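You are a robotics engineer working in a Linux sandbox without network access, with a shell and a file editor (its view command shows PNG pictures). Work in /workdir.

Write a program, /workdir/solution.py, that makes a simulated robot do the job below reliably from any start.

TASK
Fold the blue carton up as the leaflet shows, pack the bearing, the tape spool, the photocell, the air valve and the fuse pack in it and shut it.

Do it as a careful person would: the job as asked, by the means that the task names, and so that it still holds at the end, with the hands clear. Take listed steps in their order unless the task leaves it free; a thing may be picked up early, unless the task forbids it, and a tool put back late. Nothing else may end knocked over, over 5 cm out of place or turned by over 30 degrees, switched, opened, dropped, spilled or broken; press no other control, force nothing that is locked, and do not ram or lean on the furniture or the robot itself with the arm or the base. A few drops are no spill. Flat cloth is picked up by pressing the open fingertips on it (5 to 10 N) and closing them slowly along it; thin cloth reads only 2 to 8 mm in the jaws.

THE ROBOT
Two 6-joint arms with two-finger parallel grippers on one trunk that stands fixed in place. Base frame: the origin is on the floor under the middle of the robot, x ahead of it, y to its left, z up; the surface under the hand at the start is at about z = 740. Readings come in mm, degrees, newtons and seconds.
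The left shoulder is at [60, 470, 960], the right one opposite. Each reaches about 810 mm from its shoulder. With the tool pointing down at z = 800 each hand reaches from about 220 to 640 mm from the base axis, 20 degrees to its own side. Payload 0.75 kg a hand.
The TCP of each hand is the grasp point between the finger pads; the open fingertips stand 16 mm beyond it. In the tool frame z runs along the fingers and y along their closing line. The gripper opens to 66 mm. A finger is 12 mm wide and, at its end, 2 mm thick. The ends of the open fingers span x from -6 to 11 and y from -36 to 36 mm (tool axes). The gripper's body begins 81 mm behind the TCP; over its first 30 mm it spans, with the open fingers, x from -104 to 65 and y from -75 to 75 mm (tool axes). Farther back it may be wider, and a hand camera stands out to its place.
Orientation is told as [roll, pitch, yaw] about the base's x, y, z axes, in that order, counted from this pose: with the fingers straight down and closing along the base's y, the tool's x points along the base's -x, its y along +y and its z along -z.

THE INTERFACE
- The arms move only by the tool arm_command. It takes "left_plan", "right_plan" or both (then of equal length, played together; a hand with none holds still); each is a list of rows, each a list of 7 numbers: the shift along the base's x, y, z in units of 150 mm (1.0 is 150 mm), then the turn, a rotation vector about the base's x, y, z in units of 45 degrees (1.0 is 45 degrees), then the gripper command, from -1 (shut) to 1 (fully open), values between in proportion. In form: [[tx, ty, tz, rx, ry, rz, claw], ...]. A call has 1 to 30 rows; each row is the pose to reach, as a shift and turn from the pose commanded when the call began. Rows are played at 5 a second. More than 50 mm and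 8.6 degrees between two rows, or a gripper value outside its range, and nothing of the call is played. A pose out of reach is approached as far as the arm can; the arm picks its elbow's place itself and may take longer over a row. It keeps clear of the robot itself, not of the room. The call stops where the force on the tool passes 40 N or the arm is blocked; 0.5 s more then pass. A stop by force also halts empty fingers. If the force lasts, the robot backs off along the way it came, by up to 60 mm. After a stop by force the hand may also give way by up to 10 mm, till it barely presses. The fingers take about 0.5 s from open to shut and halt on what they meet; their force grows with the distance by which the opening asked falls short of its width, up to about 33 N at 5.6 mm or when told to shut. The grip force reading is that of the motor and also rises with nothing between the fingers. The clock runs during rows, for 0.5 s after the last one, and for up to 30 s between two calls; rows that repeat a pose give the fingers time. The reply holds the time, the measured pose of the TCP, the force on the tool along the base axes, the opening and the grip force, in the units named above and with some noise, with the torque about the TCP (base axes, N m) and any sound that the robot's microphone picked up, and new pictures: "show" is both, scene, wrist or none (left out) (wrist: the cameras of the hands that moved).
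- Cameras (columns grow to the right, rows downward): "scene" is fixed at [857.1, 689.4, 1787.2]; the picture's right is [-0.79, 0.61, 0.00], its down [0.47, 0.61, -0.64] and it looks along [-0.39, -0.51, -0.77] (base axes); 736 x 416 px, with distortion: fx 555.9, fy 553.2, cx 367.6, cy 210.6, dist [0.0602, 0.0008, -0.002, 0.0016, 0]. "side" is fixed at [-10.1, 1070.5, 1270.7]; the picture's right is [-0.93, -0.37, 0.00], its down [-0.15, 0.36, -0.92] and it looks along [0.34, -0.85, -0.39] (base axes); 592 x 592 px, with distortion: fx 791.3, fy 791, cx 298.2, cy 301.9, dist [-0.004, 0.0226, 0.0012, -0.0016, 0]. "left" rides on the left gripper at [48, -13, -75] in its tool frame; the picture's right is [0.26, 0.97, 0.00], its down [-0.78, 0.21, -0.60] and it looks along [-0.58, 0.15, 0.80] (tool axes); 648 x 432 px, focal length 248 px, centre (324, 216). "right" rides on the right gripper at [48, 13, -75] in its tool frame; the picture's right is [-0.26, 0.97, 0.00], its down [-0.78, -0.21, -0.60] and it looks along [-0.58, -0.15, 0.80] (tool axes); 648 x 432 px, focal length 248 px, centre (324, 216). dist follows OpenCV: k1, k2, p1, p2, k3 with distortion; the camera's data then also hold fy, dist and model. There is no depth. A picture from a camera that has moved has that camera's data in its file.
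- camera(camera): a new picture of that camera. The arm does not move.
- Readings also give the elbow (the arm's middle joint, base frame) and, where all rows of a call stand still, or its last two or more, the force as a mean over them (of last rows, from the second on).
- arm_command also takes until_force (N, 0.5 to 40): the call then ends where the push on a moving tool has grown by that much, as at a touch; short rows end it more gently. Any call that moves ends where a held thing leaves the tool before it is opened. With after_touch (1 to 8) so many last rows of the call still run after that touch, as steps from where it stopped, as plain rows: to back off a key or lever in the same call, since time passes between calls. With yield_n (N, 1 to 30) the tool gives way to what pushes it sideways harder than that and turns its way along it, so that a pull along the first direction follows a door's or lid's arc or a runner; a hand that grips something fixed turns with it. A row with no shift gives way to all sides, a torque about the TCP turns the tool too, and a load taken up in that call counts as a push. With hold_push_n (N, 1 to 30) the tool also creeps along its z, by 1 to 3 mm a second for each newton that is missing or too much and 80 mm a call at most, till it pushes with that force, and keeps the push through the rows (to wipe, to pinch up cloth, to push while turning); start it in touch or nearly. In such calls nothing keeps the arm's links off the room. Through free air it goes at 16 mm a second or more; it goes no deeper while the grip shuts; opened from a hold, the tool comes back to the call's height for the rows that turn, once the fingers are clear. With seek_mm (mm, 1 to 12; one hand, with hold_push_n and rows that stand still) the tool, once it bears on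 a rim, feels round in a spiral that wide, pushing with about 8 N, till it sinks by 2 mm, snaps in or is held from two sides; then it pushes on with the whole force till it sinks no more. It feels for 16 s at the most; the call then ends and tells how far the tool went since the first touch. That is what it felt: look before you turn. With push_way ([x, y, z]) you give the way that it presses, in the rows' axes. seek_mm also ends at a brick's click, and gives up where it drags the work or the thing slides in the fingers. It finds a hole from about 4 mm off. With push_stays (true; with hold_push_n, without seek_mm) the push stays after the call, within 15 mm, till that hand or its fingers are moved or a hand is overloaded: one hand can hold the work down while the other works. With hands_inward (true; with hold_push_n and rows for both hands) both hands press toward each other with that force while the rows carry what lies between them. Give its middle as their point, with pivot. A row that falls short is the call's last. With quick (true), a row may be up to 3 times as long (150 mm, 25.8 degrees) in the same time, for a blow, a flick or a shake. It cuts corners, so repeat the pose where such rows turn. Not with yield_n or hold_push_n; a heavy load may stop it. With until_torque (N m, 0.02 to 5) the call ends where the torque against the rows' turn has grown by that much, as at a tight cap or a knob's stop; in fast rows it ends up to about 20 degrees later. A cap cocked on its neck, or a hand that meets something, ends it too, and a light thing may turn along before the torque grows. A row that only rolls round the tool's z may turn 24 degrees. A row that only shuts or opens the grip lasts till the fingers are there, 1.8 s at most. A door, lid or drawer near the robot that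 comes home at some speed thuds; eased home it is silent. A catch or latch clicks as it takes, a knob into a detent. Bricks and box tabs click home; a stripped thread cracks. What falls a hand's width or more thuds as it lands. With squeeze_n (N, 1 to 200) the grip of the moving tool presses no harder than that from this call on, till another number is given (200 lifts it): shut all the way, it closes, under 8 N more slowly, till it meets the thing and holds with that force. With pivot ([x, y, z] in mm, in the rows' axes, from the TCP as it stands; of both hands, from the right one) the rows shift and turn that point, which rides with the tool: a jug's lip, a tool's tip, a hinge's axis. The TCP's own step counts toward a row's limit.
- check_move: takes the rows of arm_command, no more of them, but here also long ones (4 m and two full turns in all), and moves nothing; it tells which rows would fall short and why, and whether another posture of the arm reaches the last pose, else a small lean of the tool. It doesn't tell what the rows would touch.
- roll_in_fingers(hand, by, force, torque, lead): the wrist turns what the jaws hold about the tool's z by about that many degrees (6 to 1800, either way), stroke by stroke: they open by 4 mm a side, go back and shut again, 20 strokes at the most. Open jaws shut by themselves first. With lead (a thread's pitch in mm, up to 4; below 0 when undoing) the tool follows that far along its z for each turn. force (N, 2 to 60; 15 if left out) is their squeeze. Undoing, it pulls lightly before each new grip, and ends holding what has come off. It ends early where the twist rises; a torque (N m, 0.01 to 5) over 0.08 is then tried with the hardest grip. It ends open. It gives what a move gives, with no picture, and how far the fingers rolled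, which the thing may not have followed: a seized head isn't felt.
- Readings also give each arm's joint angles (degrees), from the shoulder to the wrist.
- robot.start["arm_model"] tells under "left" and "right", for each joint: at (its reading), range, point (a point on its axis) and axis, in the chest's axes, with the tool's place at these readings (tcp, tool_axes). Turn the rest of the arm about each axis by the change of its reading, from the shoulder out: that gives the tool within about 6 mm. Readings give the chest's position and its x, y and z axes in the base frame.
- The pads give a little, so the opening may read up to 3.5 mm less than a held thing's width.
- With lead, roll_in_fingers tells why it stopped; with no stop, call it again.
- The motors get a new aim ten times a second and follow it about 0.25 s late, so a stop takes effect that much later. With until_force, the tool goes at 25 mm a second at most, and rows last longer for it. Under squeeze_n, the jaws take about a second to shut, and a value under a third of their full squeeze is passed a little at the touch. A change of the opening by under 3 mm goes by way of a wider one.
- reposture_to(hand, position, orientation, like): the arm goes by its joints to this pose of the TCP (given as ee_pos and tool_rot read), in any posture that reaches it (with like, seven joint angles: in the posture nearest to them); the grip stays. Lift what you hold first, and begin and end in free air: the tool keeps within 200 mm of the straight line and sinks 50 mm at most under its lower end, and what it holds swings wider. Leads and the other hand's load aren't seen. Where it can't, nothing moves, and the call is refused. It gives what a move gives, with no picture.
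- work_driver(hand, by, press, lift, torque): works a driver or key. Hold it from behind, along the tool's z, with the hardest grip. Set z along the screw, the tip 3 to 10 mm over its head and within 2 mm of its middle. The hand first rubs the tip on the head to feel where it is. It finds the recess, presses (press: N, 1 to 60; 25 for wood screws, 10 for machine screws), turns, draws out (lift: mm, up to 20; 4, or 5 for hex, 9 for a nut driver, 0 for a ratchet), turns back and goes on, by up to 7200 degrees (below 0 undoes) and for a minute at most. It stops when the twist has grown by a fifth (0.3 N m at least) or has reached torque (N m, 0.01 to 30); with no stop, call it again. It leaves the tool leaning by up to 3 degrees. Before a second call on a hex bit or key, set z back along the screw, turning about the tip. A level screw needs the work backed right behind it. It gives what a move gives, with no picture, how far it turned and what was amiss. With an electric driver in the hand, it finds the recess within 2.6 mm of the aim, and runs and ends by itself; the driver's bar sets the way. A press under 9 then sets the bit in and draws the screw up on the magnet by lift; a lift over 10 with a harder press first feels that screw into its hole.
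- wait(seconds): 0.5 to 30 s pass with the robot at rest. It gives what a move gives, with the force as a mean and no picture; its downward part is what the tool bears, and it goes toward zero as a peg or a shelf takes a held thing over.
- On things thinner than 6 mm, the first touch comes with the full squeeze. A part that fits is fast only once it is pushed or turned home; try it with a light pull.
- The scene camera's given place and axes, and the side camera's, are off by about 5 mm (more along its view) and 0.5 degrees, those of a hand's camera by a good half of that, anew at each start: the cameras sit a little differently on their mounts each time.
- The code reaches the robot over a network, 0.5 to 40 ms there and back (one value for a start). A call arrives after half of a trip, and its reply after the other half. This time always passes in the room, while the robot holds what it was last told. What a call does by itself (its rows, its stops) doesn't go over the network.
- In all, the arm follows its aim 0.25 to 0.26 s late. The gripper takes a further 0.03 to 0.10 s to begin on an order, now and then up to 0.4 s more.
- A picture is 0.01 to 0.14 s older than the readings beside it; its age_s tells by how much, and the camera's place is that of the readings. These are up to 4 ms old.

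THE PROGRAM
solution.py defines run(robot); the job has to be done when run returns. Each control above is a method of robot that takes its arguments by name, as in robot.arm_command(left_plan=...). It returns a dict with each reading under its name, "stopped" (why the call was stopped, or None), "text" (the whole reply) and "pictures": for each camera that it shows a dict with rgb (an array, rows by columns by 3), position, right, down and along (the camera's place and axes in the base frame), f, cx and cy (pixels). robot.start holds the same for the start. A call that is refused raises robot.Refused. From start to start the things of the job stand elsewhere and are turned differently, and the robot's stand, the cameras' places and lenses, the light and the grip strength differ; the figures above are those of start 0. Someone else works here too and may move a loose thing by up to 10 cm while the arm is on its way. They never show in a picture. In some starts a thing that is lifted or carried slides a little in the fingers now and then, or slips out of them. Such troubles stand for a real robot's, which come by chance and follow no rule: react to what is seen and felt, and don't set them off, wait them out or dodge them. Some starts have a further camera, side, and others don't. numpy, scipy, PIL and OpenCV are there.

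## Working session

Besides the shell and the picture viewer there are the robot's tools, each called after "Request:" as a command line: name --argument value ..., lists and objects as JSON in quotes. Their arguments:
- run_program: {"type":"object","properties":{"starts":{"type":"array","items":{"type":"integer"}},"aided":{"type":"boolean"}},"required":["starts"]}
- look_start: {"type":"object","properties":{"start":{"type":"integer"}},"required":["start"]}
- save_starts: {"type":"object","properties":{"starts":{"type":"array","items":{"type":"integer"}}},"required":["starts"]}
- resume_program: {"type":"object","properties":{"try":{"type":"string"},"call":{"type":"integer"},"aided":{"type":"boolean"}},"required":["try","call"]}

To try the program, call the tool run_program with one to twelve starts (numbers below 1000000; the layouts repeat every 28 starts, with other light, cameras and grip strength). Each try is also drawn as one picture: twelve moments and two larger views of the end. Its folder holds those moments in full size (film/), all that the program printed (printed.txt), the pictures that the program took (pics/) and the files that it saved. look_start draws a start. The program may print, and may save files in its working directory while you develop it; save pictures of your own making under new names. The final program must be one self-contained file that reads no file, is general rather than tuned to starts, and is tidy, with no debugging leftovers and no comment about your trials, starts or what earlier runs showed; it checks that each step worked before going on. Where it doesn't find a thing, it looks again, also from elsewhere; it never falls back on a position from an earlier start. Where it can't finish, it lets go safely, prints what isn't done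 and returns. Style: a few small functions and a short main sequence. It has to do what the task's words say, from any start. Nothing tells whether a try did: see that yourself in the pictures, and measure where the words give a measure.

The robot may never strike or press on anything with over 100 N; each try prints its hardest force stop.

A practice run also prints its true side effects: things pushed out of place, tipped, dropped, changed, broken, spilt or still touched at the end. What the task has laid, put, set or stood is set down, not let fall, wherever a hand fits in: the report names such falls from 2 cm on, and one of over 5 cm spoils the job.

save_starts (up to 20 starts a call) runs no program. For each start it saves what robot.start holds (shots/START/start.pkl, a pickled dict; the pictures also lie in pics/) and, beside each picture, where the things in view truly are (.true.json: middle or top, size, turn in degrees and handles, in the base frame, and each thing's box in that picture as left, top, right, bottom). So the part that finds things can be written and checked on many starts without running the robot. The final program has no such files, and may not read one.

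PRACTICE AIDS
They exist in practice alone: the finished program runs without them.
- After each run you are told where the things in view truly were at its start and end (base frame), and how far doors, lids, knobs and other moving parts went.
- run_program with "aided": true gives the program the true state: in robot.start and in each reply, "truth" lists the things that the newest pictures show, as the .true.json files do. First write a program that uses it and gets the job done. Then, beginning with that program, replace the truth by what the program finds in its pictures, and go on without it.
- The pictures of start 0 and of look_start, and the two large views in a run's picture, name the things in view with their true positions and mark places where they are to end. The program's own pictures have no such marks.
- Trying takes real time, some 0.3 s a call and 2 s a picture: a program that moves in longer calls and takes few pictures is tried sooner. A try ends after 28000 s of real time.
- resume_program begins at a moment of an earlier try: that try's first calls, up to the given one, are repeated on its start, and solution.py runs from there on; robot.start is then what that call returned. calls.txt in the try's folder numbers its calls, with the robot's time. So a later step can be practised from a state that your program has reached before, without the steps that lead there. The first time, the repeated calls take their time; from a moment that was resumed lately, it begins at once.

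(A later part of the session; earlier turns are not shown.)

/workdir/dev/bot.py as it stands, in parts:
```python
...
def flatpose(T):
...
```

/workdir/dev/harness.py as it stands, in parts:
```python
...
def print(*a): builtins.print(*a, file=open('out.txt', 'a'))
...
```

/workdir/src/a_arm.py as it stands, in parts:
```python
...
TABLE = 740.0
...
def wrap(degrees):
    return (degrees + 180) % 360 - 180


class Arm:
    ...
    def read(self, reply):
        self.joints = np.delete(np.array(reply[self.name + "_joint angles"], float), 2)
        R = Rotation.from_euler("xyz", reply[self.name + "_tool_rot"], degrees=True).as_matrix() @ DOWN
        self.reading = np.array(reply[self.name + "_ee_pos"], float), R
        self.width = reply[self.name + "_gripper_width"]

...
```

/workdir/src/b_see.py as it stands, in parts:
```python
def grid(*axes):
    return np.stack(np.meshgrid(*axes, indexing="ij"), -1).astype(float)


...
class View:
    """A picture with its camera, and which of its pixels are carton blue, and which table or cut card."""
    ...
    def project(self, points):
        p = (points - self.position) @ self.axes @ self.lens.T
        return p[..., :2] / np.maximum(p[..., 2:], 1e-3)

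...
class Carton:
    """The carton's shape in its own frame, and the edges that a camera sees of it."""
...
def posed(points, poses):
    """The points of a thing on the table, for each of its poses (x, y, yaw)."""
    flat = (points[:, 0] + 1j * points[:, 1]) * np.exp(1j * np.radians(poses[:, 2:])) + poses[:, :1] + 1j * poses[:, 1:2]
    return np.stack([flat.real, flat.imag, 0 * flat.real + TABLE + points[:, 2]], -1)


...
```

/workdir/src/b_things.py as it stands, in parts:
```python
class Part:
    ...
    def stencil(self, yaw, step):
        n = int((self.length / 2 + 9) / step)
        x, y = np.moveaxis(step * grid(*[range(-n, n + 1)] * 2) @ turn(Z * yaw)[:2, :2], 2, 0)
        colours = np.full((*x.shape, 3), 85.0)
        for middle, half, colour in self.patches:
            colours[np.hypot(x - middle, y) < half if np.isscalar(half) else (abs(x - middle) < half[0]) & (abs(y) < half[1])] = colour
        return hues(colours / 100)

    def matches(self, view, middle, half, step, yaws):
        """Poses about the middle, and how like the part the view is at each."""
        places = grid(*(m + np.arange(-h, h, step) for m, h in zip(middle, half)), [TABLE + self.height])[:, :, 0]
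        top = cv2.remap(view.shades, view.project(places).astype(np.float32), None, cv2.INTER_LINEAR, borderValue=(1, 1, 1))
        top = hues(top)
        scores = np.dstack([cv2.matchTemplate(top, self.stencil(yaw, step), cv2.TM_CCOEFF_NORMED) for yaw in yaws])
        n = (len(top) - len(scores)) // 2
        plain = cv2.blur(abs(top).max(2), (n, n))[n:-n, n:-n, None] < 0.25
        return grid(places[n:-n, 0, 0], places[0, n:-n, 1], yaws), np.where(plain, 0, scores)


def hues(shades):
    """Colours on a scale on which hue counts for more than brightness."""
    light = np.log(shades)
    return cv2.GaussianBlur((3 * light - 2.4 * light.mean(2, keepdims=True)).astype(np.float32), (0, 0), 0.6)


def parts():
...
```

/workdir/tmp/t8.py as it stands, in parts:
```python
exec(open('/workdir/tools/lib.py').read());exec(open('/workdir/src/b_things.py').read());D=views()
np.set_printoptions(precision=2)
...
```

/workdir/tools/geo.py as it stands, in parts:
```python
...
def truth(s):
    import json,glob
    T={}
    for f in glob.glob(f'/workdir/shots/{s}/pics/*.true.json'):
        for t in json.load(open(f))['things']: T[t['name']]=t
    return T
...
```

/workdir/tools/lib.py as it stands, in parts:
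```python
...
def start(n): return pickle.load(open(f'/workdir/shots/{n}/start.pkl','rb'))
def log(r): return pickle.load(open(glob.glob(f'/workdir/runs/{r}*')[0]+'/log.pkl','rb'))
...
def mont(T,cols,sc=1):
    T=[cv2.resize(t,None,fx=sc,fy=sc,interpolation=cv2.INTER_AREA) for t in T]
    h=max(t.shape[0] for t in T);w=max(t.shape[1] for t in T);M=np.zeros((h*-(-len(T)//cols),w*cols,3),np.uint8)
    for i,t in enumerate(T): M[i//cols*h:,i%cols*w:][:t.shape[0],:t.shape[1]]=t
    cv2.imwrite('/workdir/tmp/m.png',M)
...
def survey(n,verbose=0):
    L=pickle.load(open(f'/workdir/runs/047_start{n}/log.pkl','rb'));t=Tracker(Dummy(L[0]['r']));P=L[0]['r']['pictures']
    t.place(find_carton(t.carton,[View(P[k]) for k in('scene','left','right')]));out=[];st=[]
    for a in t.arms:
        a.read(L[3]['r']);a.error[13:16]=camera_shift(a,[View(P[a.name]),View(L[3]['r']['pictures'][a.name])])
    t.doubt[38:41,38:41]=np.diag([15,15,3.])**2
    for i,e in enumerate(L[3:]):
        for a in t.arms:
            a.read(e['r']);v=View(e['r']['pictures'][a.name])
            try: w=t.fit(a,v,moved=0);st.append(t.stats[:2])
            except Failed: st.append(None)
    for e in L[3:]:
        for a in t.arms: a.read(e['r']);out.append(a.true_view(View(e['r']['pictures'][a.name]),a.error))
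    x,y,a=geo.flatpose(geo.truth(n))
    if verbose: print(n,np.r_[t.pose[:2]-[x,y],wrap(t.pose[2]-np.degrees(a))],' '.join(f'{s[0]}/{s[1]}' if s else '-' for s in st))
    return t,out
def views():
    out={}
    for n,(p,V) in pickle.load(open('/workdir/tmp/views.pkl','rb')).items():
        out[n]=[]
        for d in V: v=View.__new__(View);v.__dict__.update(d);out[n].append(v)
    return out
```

```bash
cd /workdir && cat > tmp/lay.py <<'E'
exec(open('/workdir/tools/lib.py').read())
T=[];C=Carton()
for n in range(28):
    v=View(start(n)['pictures']['scene']);s=4
    P=grid(np.arange(800,100,-s),np.arange(620,-620,-s),[TABLE])[:,:,0]
    im=cv2.remap(v.rgb-8,v.project(P).astype(np.float32),None,cv2.INTER_LINEAR).astype(np.uint8)[...,::-1].copy()
    px=lambda p:np.round(np.stack([(620-p[...,1])/s,(800-p[...,0])/s],-1)).astype(np.int32)
    x,y,a=geo.flatpose(geo.truth(n));fl=np.cos(a)>0
    pose=np.array([[400,-10 if fl else 10,0 if fl else 180.]])
    for o in C.outlines: cv2.polylines(im,[px(posed(o,pose)[0])],True,(255,255,255),1)
    for sd in (1,-1): cv2.circle(im,tuple(px(np.array([60,470*sd]))),595//s,(0,255,255),1)
    cv2.putText(im,str(n),(4,18),0,.6,(0,255,0),2);T.append(im)
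mont(T,5)
E
python3 tmp/lay.py
```

```text
(no output)
```

View /workdir/tmp/m.png

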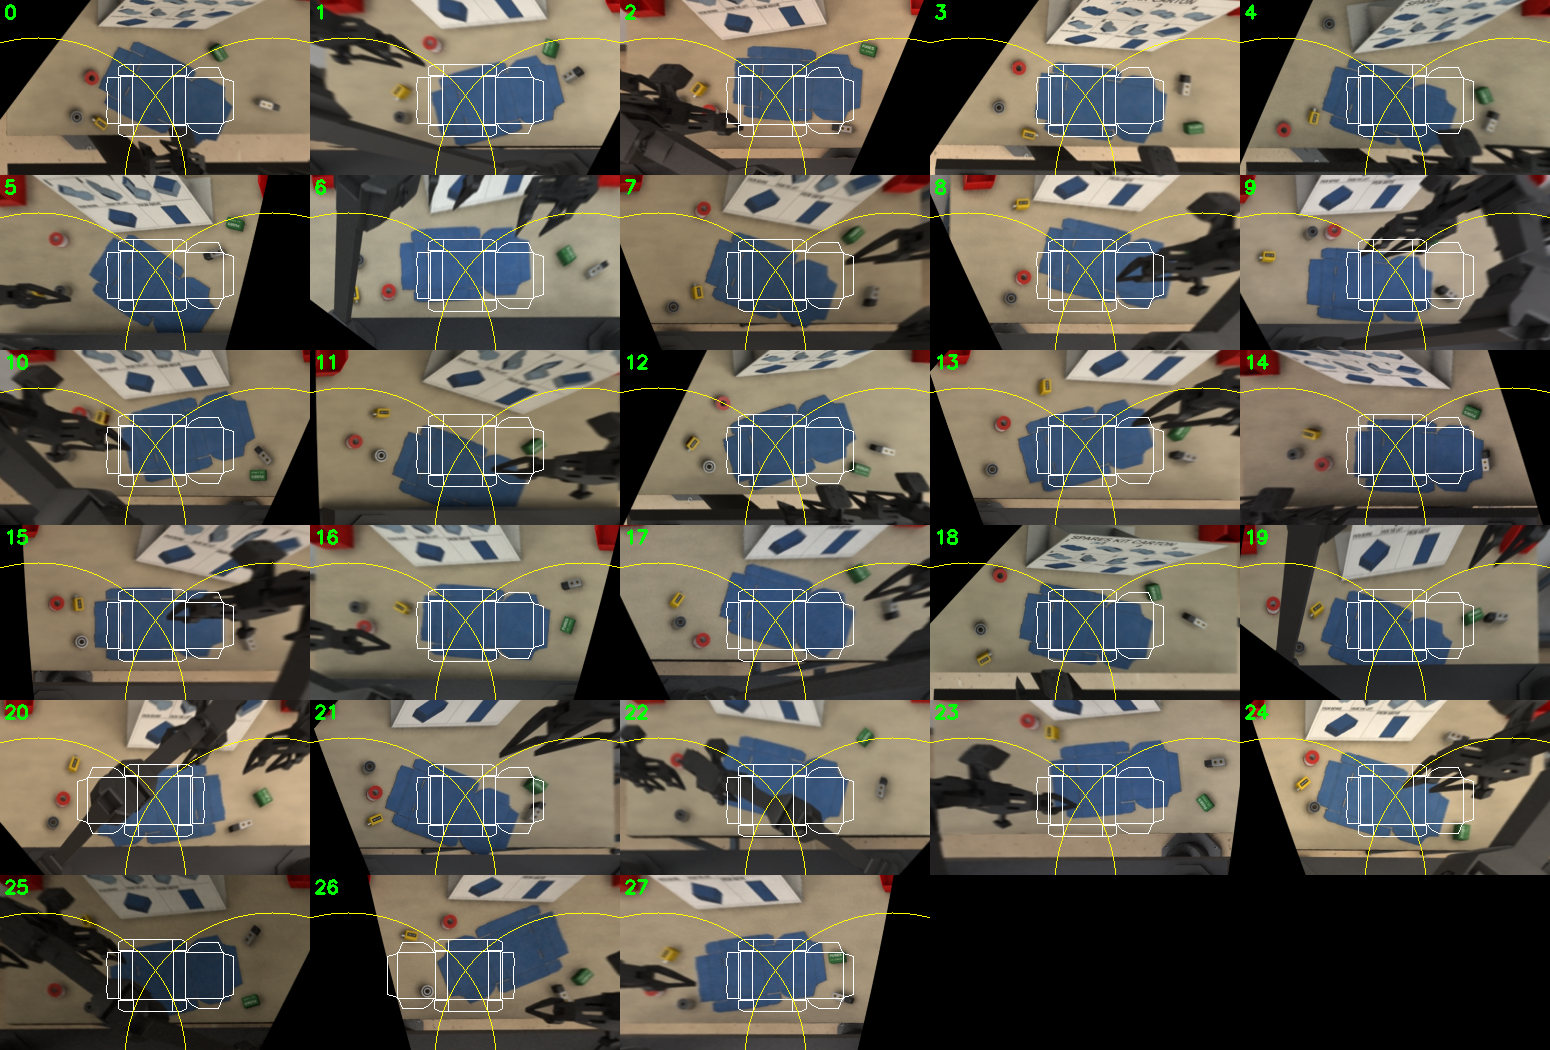

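```bash
cd /workdir && ls tmp/*.png | head -40; cat > tmp/lf.py <<'E'
exec(open('/workdir/tools/lib.py').read())
best=[]
for n in range(28):
    P=start(n)['pictures']
    for k,p in P.items():
        im=p['rgb'].astype(int);w=((im.min(2)>120)&(im.max(2)-im.min(2)<22)).sum();best.append((w,n,k))
print(sorted(best)[::-1][:12])
E
python3 tmp/lf.py
```

```text
tmp/a.png
tmp/blank_raw.png
tmp/m.png
[(np.int64(122307), 8, 'side'), (np.int64(119245), 6, 'side'), (np.int64(109164), 26, 'side'), (np.int64(107864), 17, 'side'), (np.int64(106051), 10, 'side'), (np.int64(104924), 22, 'scene'), (np.int64(96725), 23, 'side'), (np.int64(94564), 9, 'scene'), (np.int64(93679), 18, 'side'), (np.int64(92508), 24, 'side'), (np.int64(92357), 21, 'side'), (np.int64(89911), 19, 'side')]
```

```bash
cd /workdir && cat > tmp/lf.py <<'E'
exec(open('/workdir/tools/lib.py').read())
mont([start(n)['pictures']['side']['rgb'][...,::-1] for n in (0,3,6,8,10,17,18,23) if 'side' in start(n)['pictures']],4,.5)
E
python3 tmp/lf.py
```

```text
(no output)
```

View /workdir/tmp/m.png

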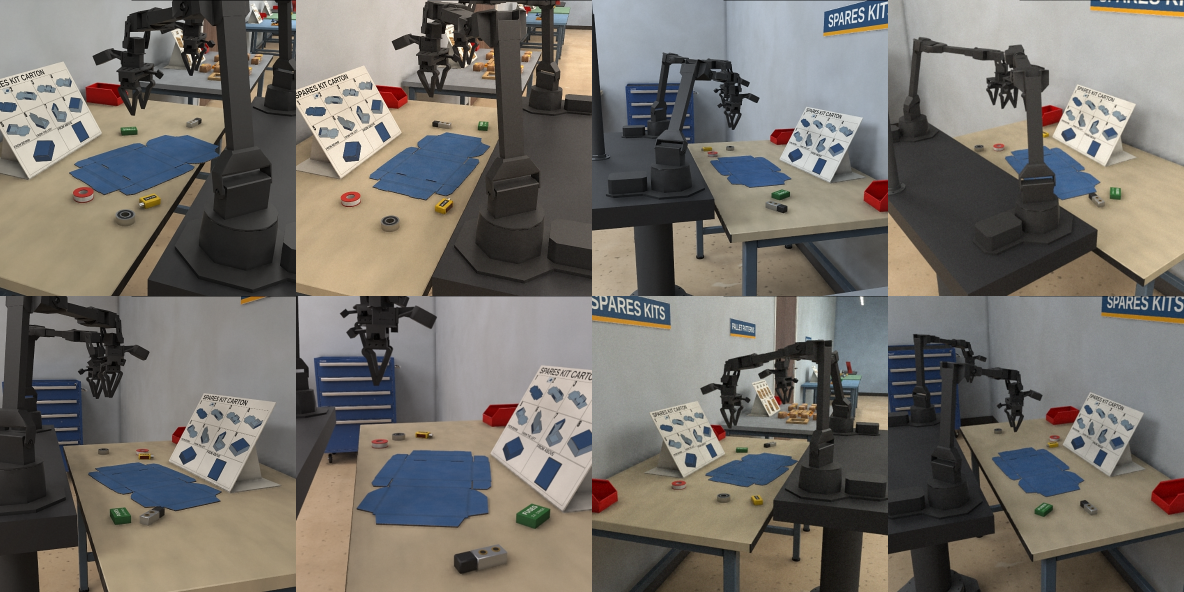

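```bash
cd /workdir && cat > tmp/lf.py <<'E'
exec(open('/workdir/tools/lib.py').read())
im=start(3)['pictures']['side']['rgb'][...,::-1]
H=cv2.getPerspectiveTransform(np.float32([[-12,166],[118,130],[208,262],[85,340]]),np.float32([[0,0],[900,0],[900,620],[0,620]]))
cv2.imwrite('/workdir/tmp/m.png',cv2.warpPerspective(im,H,(900,620),flags=cv2.INTER_CUBIC))
E
python3 tmp/lf.py
```

```text
(no output)
```

View /workdir/tmp/m.png

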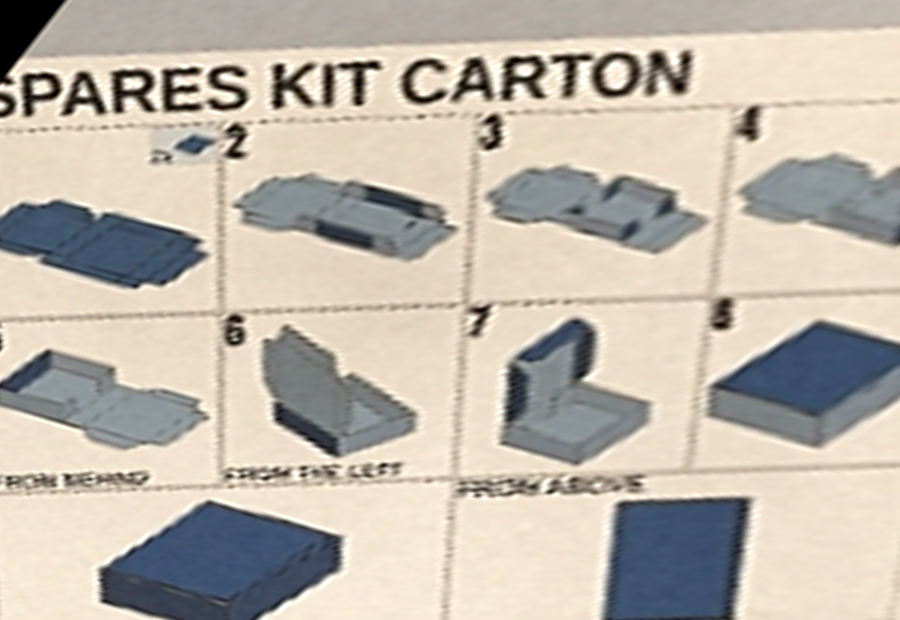

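```bash
cd /workdir && cat > tmp/far.py <<'E'
exec(open('/workdir/tools/lib.py').read())
for n in range(28):
    for k,t in geo.truth(n).items():
        if 'carton' in k: continue
        c=np.array(t['centre'][:2]);d=c-[60,470*np.sign(c[1])];r=np.linalg.norm(d)
        if r>570 or r<260: print(n,k,c,round(r),round(wrap(2*(t['yaw']-np.degrees(np.arctan2(d[1],d[0]))))/2))
L=log('046');print([ (e['tag'],list(e['r'].keys())) for e in L if 'camera' in e.get('kw',{})][:1])
E
python3 tmp/far.py
cat > tmp/t9.py <<'E'
exec(open('/workdir/tools/lib.py').read());exec(open('/workdir/src/b_things.py').read());D=views()
np.set_printoptions(precision=2)
step=3
for p in parts():
    A=[]
    for n in D:
        t=geo.truth(n)[p.name];c=np.array(t['centre']);S=[]
        places = grid(np.arange(150,830,step),np.arange(-660,660,step), [TABLE + p.height])[:, :, 0]
        for v in D[n]+[View(start(n)['pictures']['scene'])]:
            top = hues(cv2.remap(v.shades, v.project(places).astype(np.float32), None, cv2.INTER_LINEAR, borderValue=(1, 1, 1)))
            st=[p.stencil(y,step) for y in ([0] if p.round else range(0,360,20))];m=len(st[0])//2
            a=np.array([cv2.matchTemplate(top,s,cv2.TM_CCOEFF_NORMED) for s in st])
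            b=np.array([1-cv2.matchTemplate(top,s,cv2.TM_SQDIFF)/(s**2).sum() for s in st])
            cc=np.array([cv2.matchTemplate(top,s,cv2.TM_CCORR_NORMED) for s in st])
            d=np.array([1-cv2.matchTemplate(top,s,cv2.TM_SQDIFF_NORMED)/2 for s in st])
            S.append([x.max(0) for x in (a,b,(a+b)/2,(a+cc)/2,(a+d)/2,(3*a+b)/4)])
        near=np.linalg.norm(places[m:-m,m:-m,:2]-c[:2],axis=2)<35
        S=np.array(S).max(0);A.append([S[:,near].max(1),S[:,~near].max(1)])
    A=np.array(A);print(p.name,A[:,0].min(0),A[:,1].max(0),(A[:,0]-A[:,1]).min(0))
E
python3 tmp/t9.py
```

```text
0 fuse pack [ 590. -228.] 583 7
1 tape spool [611. 108.] 659 76
3 fuse pack [ 299. -407.] 247 83
4 bearing [708. 277.] 676 72
4 tape spool [293. 454.] 234 79
6 photocell [311. 440.] 253 15
7 bearing [276. 414.] 223 63
7 tape spool [662. 292.] 628 -44
8 photocell [677. 280.] 646 -70
9 fuse pack [ 561. -168.] 585 -42
10 fuse pack [ 296. -416.] 242 79
12 tape spool [584. 220.] 581 -87
13 photocell [654. 186.] 658 29
17 fuse pack [ 601. -289.] 570 20
18 photocell [282. 403.] 232 -43
19 bearing [303. 378.] 260 11
20 bearing [306. 414.] 252 45
22 fuse pack [ 649. -360.] 599 -51
23 tape spool [703. 198.] 698 47
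23 photocell [653. 113.] 692 30
24 air valve [ 655. -229.] 642 50
25 photocell [604. 255.] 585 46
25 fuse pack [ 294. -384.] 249 86
26 tape spool [601.  71.] 672 -66
[('look', ['stopped', 'text', 'taken', 'truth', 'pictures'])]
tape spool [0.93 0.9  0.92 0.94 0.94 0.93] [0.91 0.35 0.45 0.81 0.7  0.68] [0.05 0.61 0.5  0.16 0.26 0.28]
bearing [0.87 0.64 0.75 0.91 0.87 0.82] [0.75 0.54 0.53 0.7  0.68 0.56] [0.14 0.15 0.28 0.22 0.21 0.25]
photocell [0.72 0.52 0.62 0.75 0.75 0.67] [0.82 0.31 0.44 0.76 0.66 0.61] [0.12 0.27 0.24 0.1  0.15 0.21]
air valve [0.71 0.43 0.56 0.75 0.74 0.64] [1.   0.49 0.55 0.96 0.75 0.75] [-0.25 -0.    0.08 -0.17  0.03 -0.06]
fuse pack [0.72 0.66 0.69 0.79 0.79 0.71] [0.94 0.66 0.7  0.83 0.81 0.74] [-0.19  0.06  0.04 -0.02 -0.01  0.01]
```

```bash
cd /workdir && python3 - <<'E'
import re
s=open('src/b_things.py').read()
a=s.index("        top = hues(top)");b=s.index("def hues")
s=s[:a]+'''        scores = np.dstack([likeness(hues(top), self.stencil(yaw, step)) for yaw in yaws])
        n = (len(top) - len(scores)) // 2
        return grid(places[n:-n, 0, 0], places[0, n:-n, 1], yaws), scores


def likeness(image, stencil):
    """At each place, the mean of how well the pattern and how well the colours match."""
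    misfit = cv2.matchTemplate(image, stencil, cv2.TM_SQDIFF) / (stencil ** 2).sum()
    return (cv2.matchTemplate(image, stencil, cv2.TM_CCOEFF_NORMED) + 1 - misfit) / 2


'''+s[b:]
open('src/b_things.py','w').write(s)
E
cat > tmp/t9.py <<'E'
exec(open('/workdir/tools/lib.py').read());exec(open('/workdir/src/b_things.py').read());D=views()
step=3;T=[]
for p in parts()[1:]:
    A=[];B=[]
    for n in D:
        t=geo.truth(n)[p.name];c=np.array(t['centre']);S=[];V=D[n]+[View(start(n)['pictures']['scene'])]
        for v in V:
            G,s=p.matches(v,(490,0),(340,660),3,[0] if p.round else range(0,360,20));S.append(s.max(2))
        near=np.linalg.norm(G[:,:,0,:2]-c[:2],axis=2)<35;S=np.array(S)
        for m,O in((near,A),(~near,B)):
            i,a,b=np.unravel_index((S*m).argmax(),S.shape);q=G[a,b,0]
            pl=grid(q[0]+np.arange(-60,60),q[1]+np.arange(-60,60),[TABLE+p.height])[:,:,0]
            im=cv2.remap(V[i].rgb-8,V[i].project(pl).astype(np.float32),None,1).astype(np.uint8)[...,::-1].copy();cv2.putText(im,f'{n} v{i} {S[i,a,b]:.2f}',(2,12),0,.4,(0,255,255));O.append(im)
    T+=A+B
mont(T,10)
E
python3 tmp/t9.py
```

```text
(no output)
```

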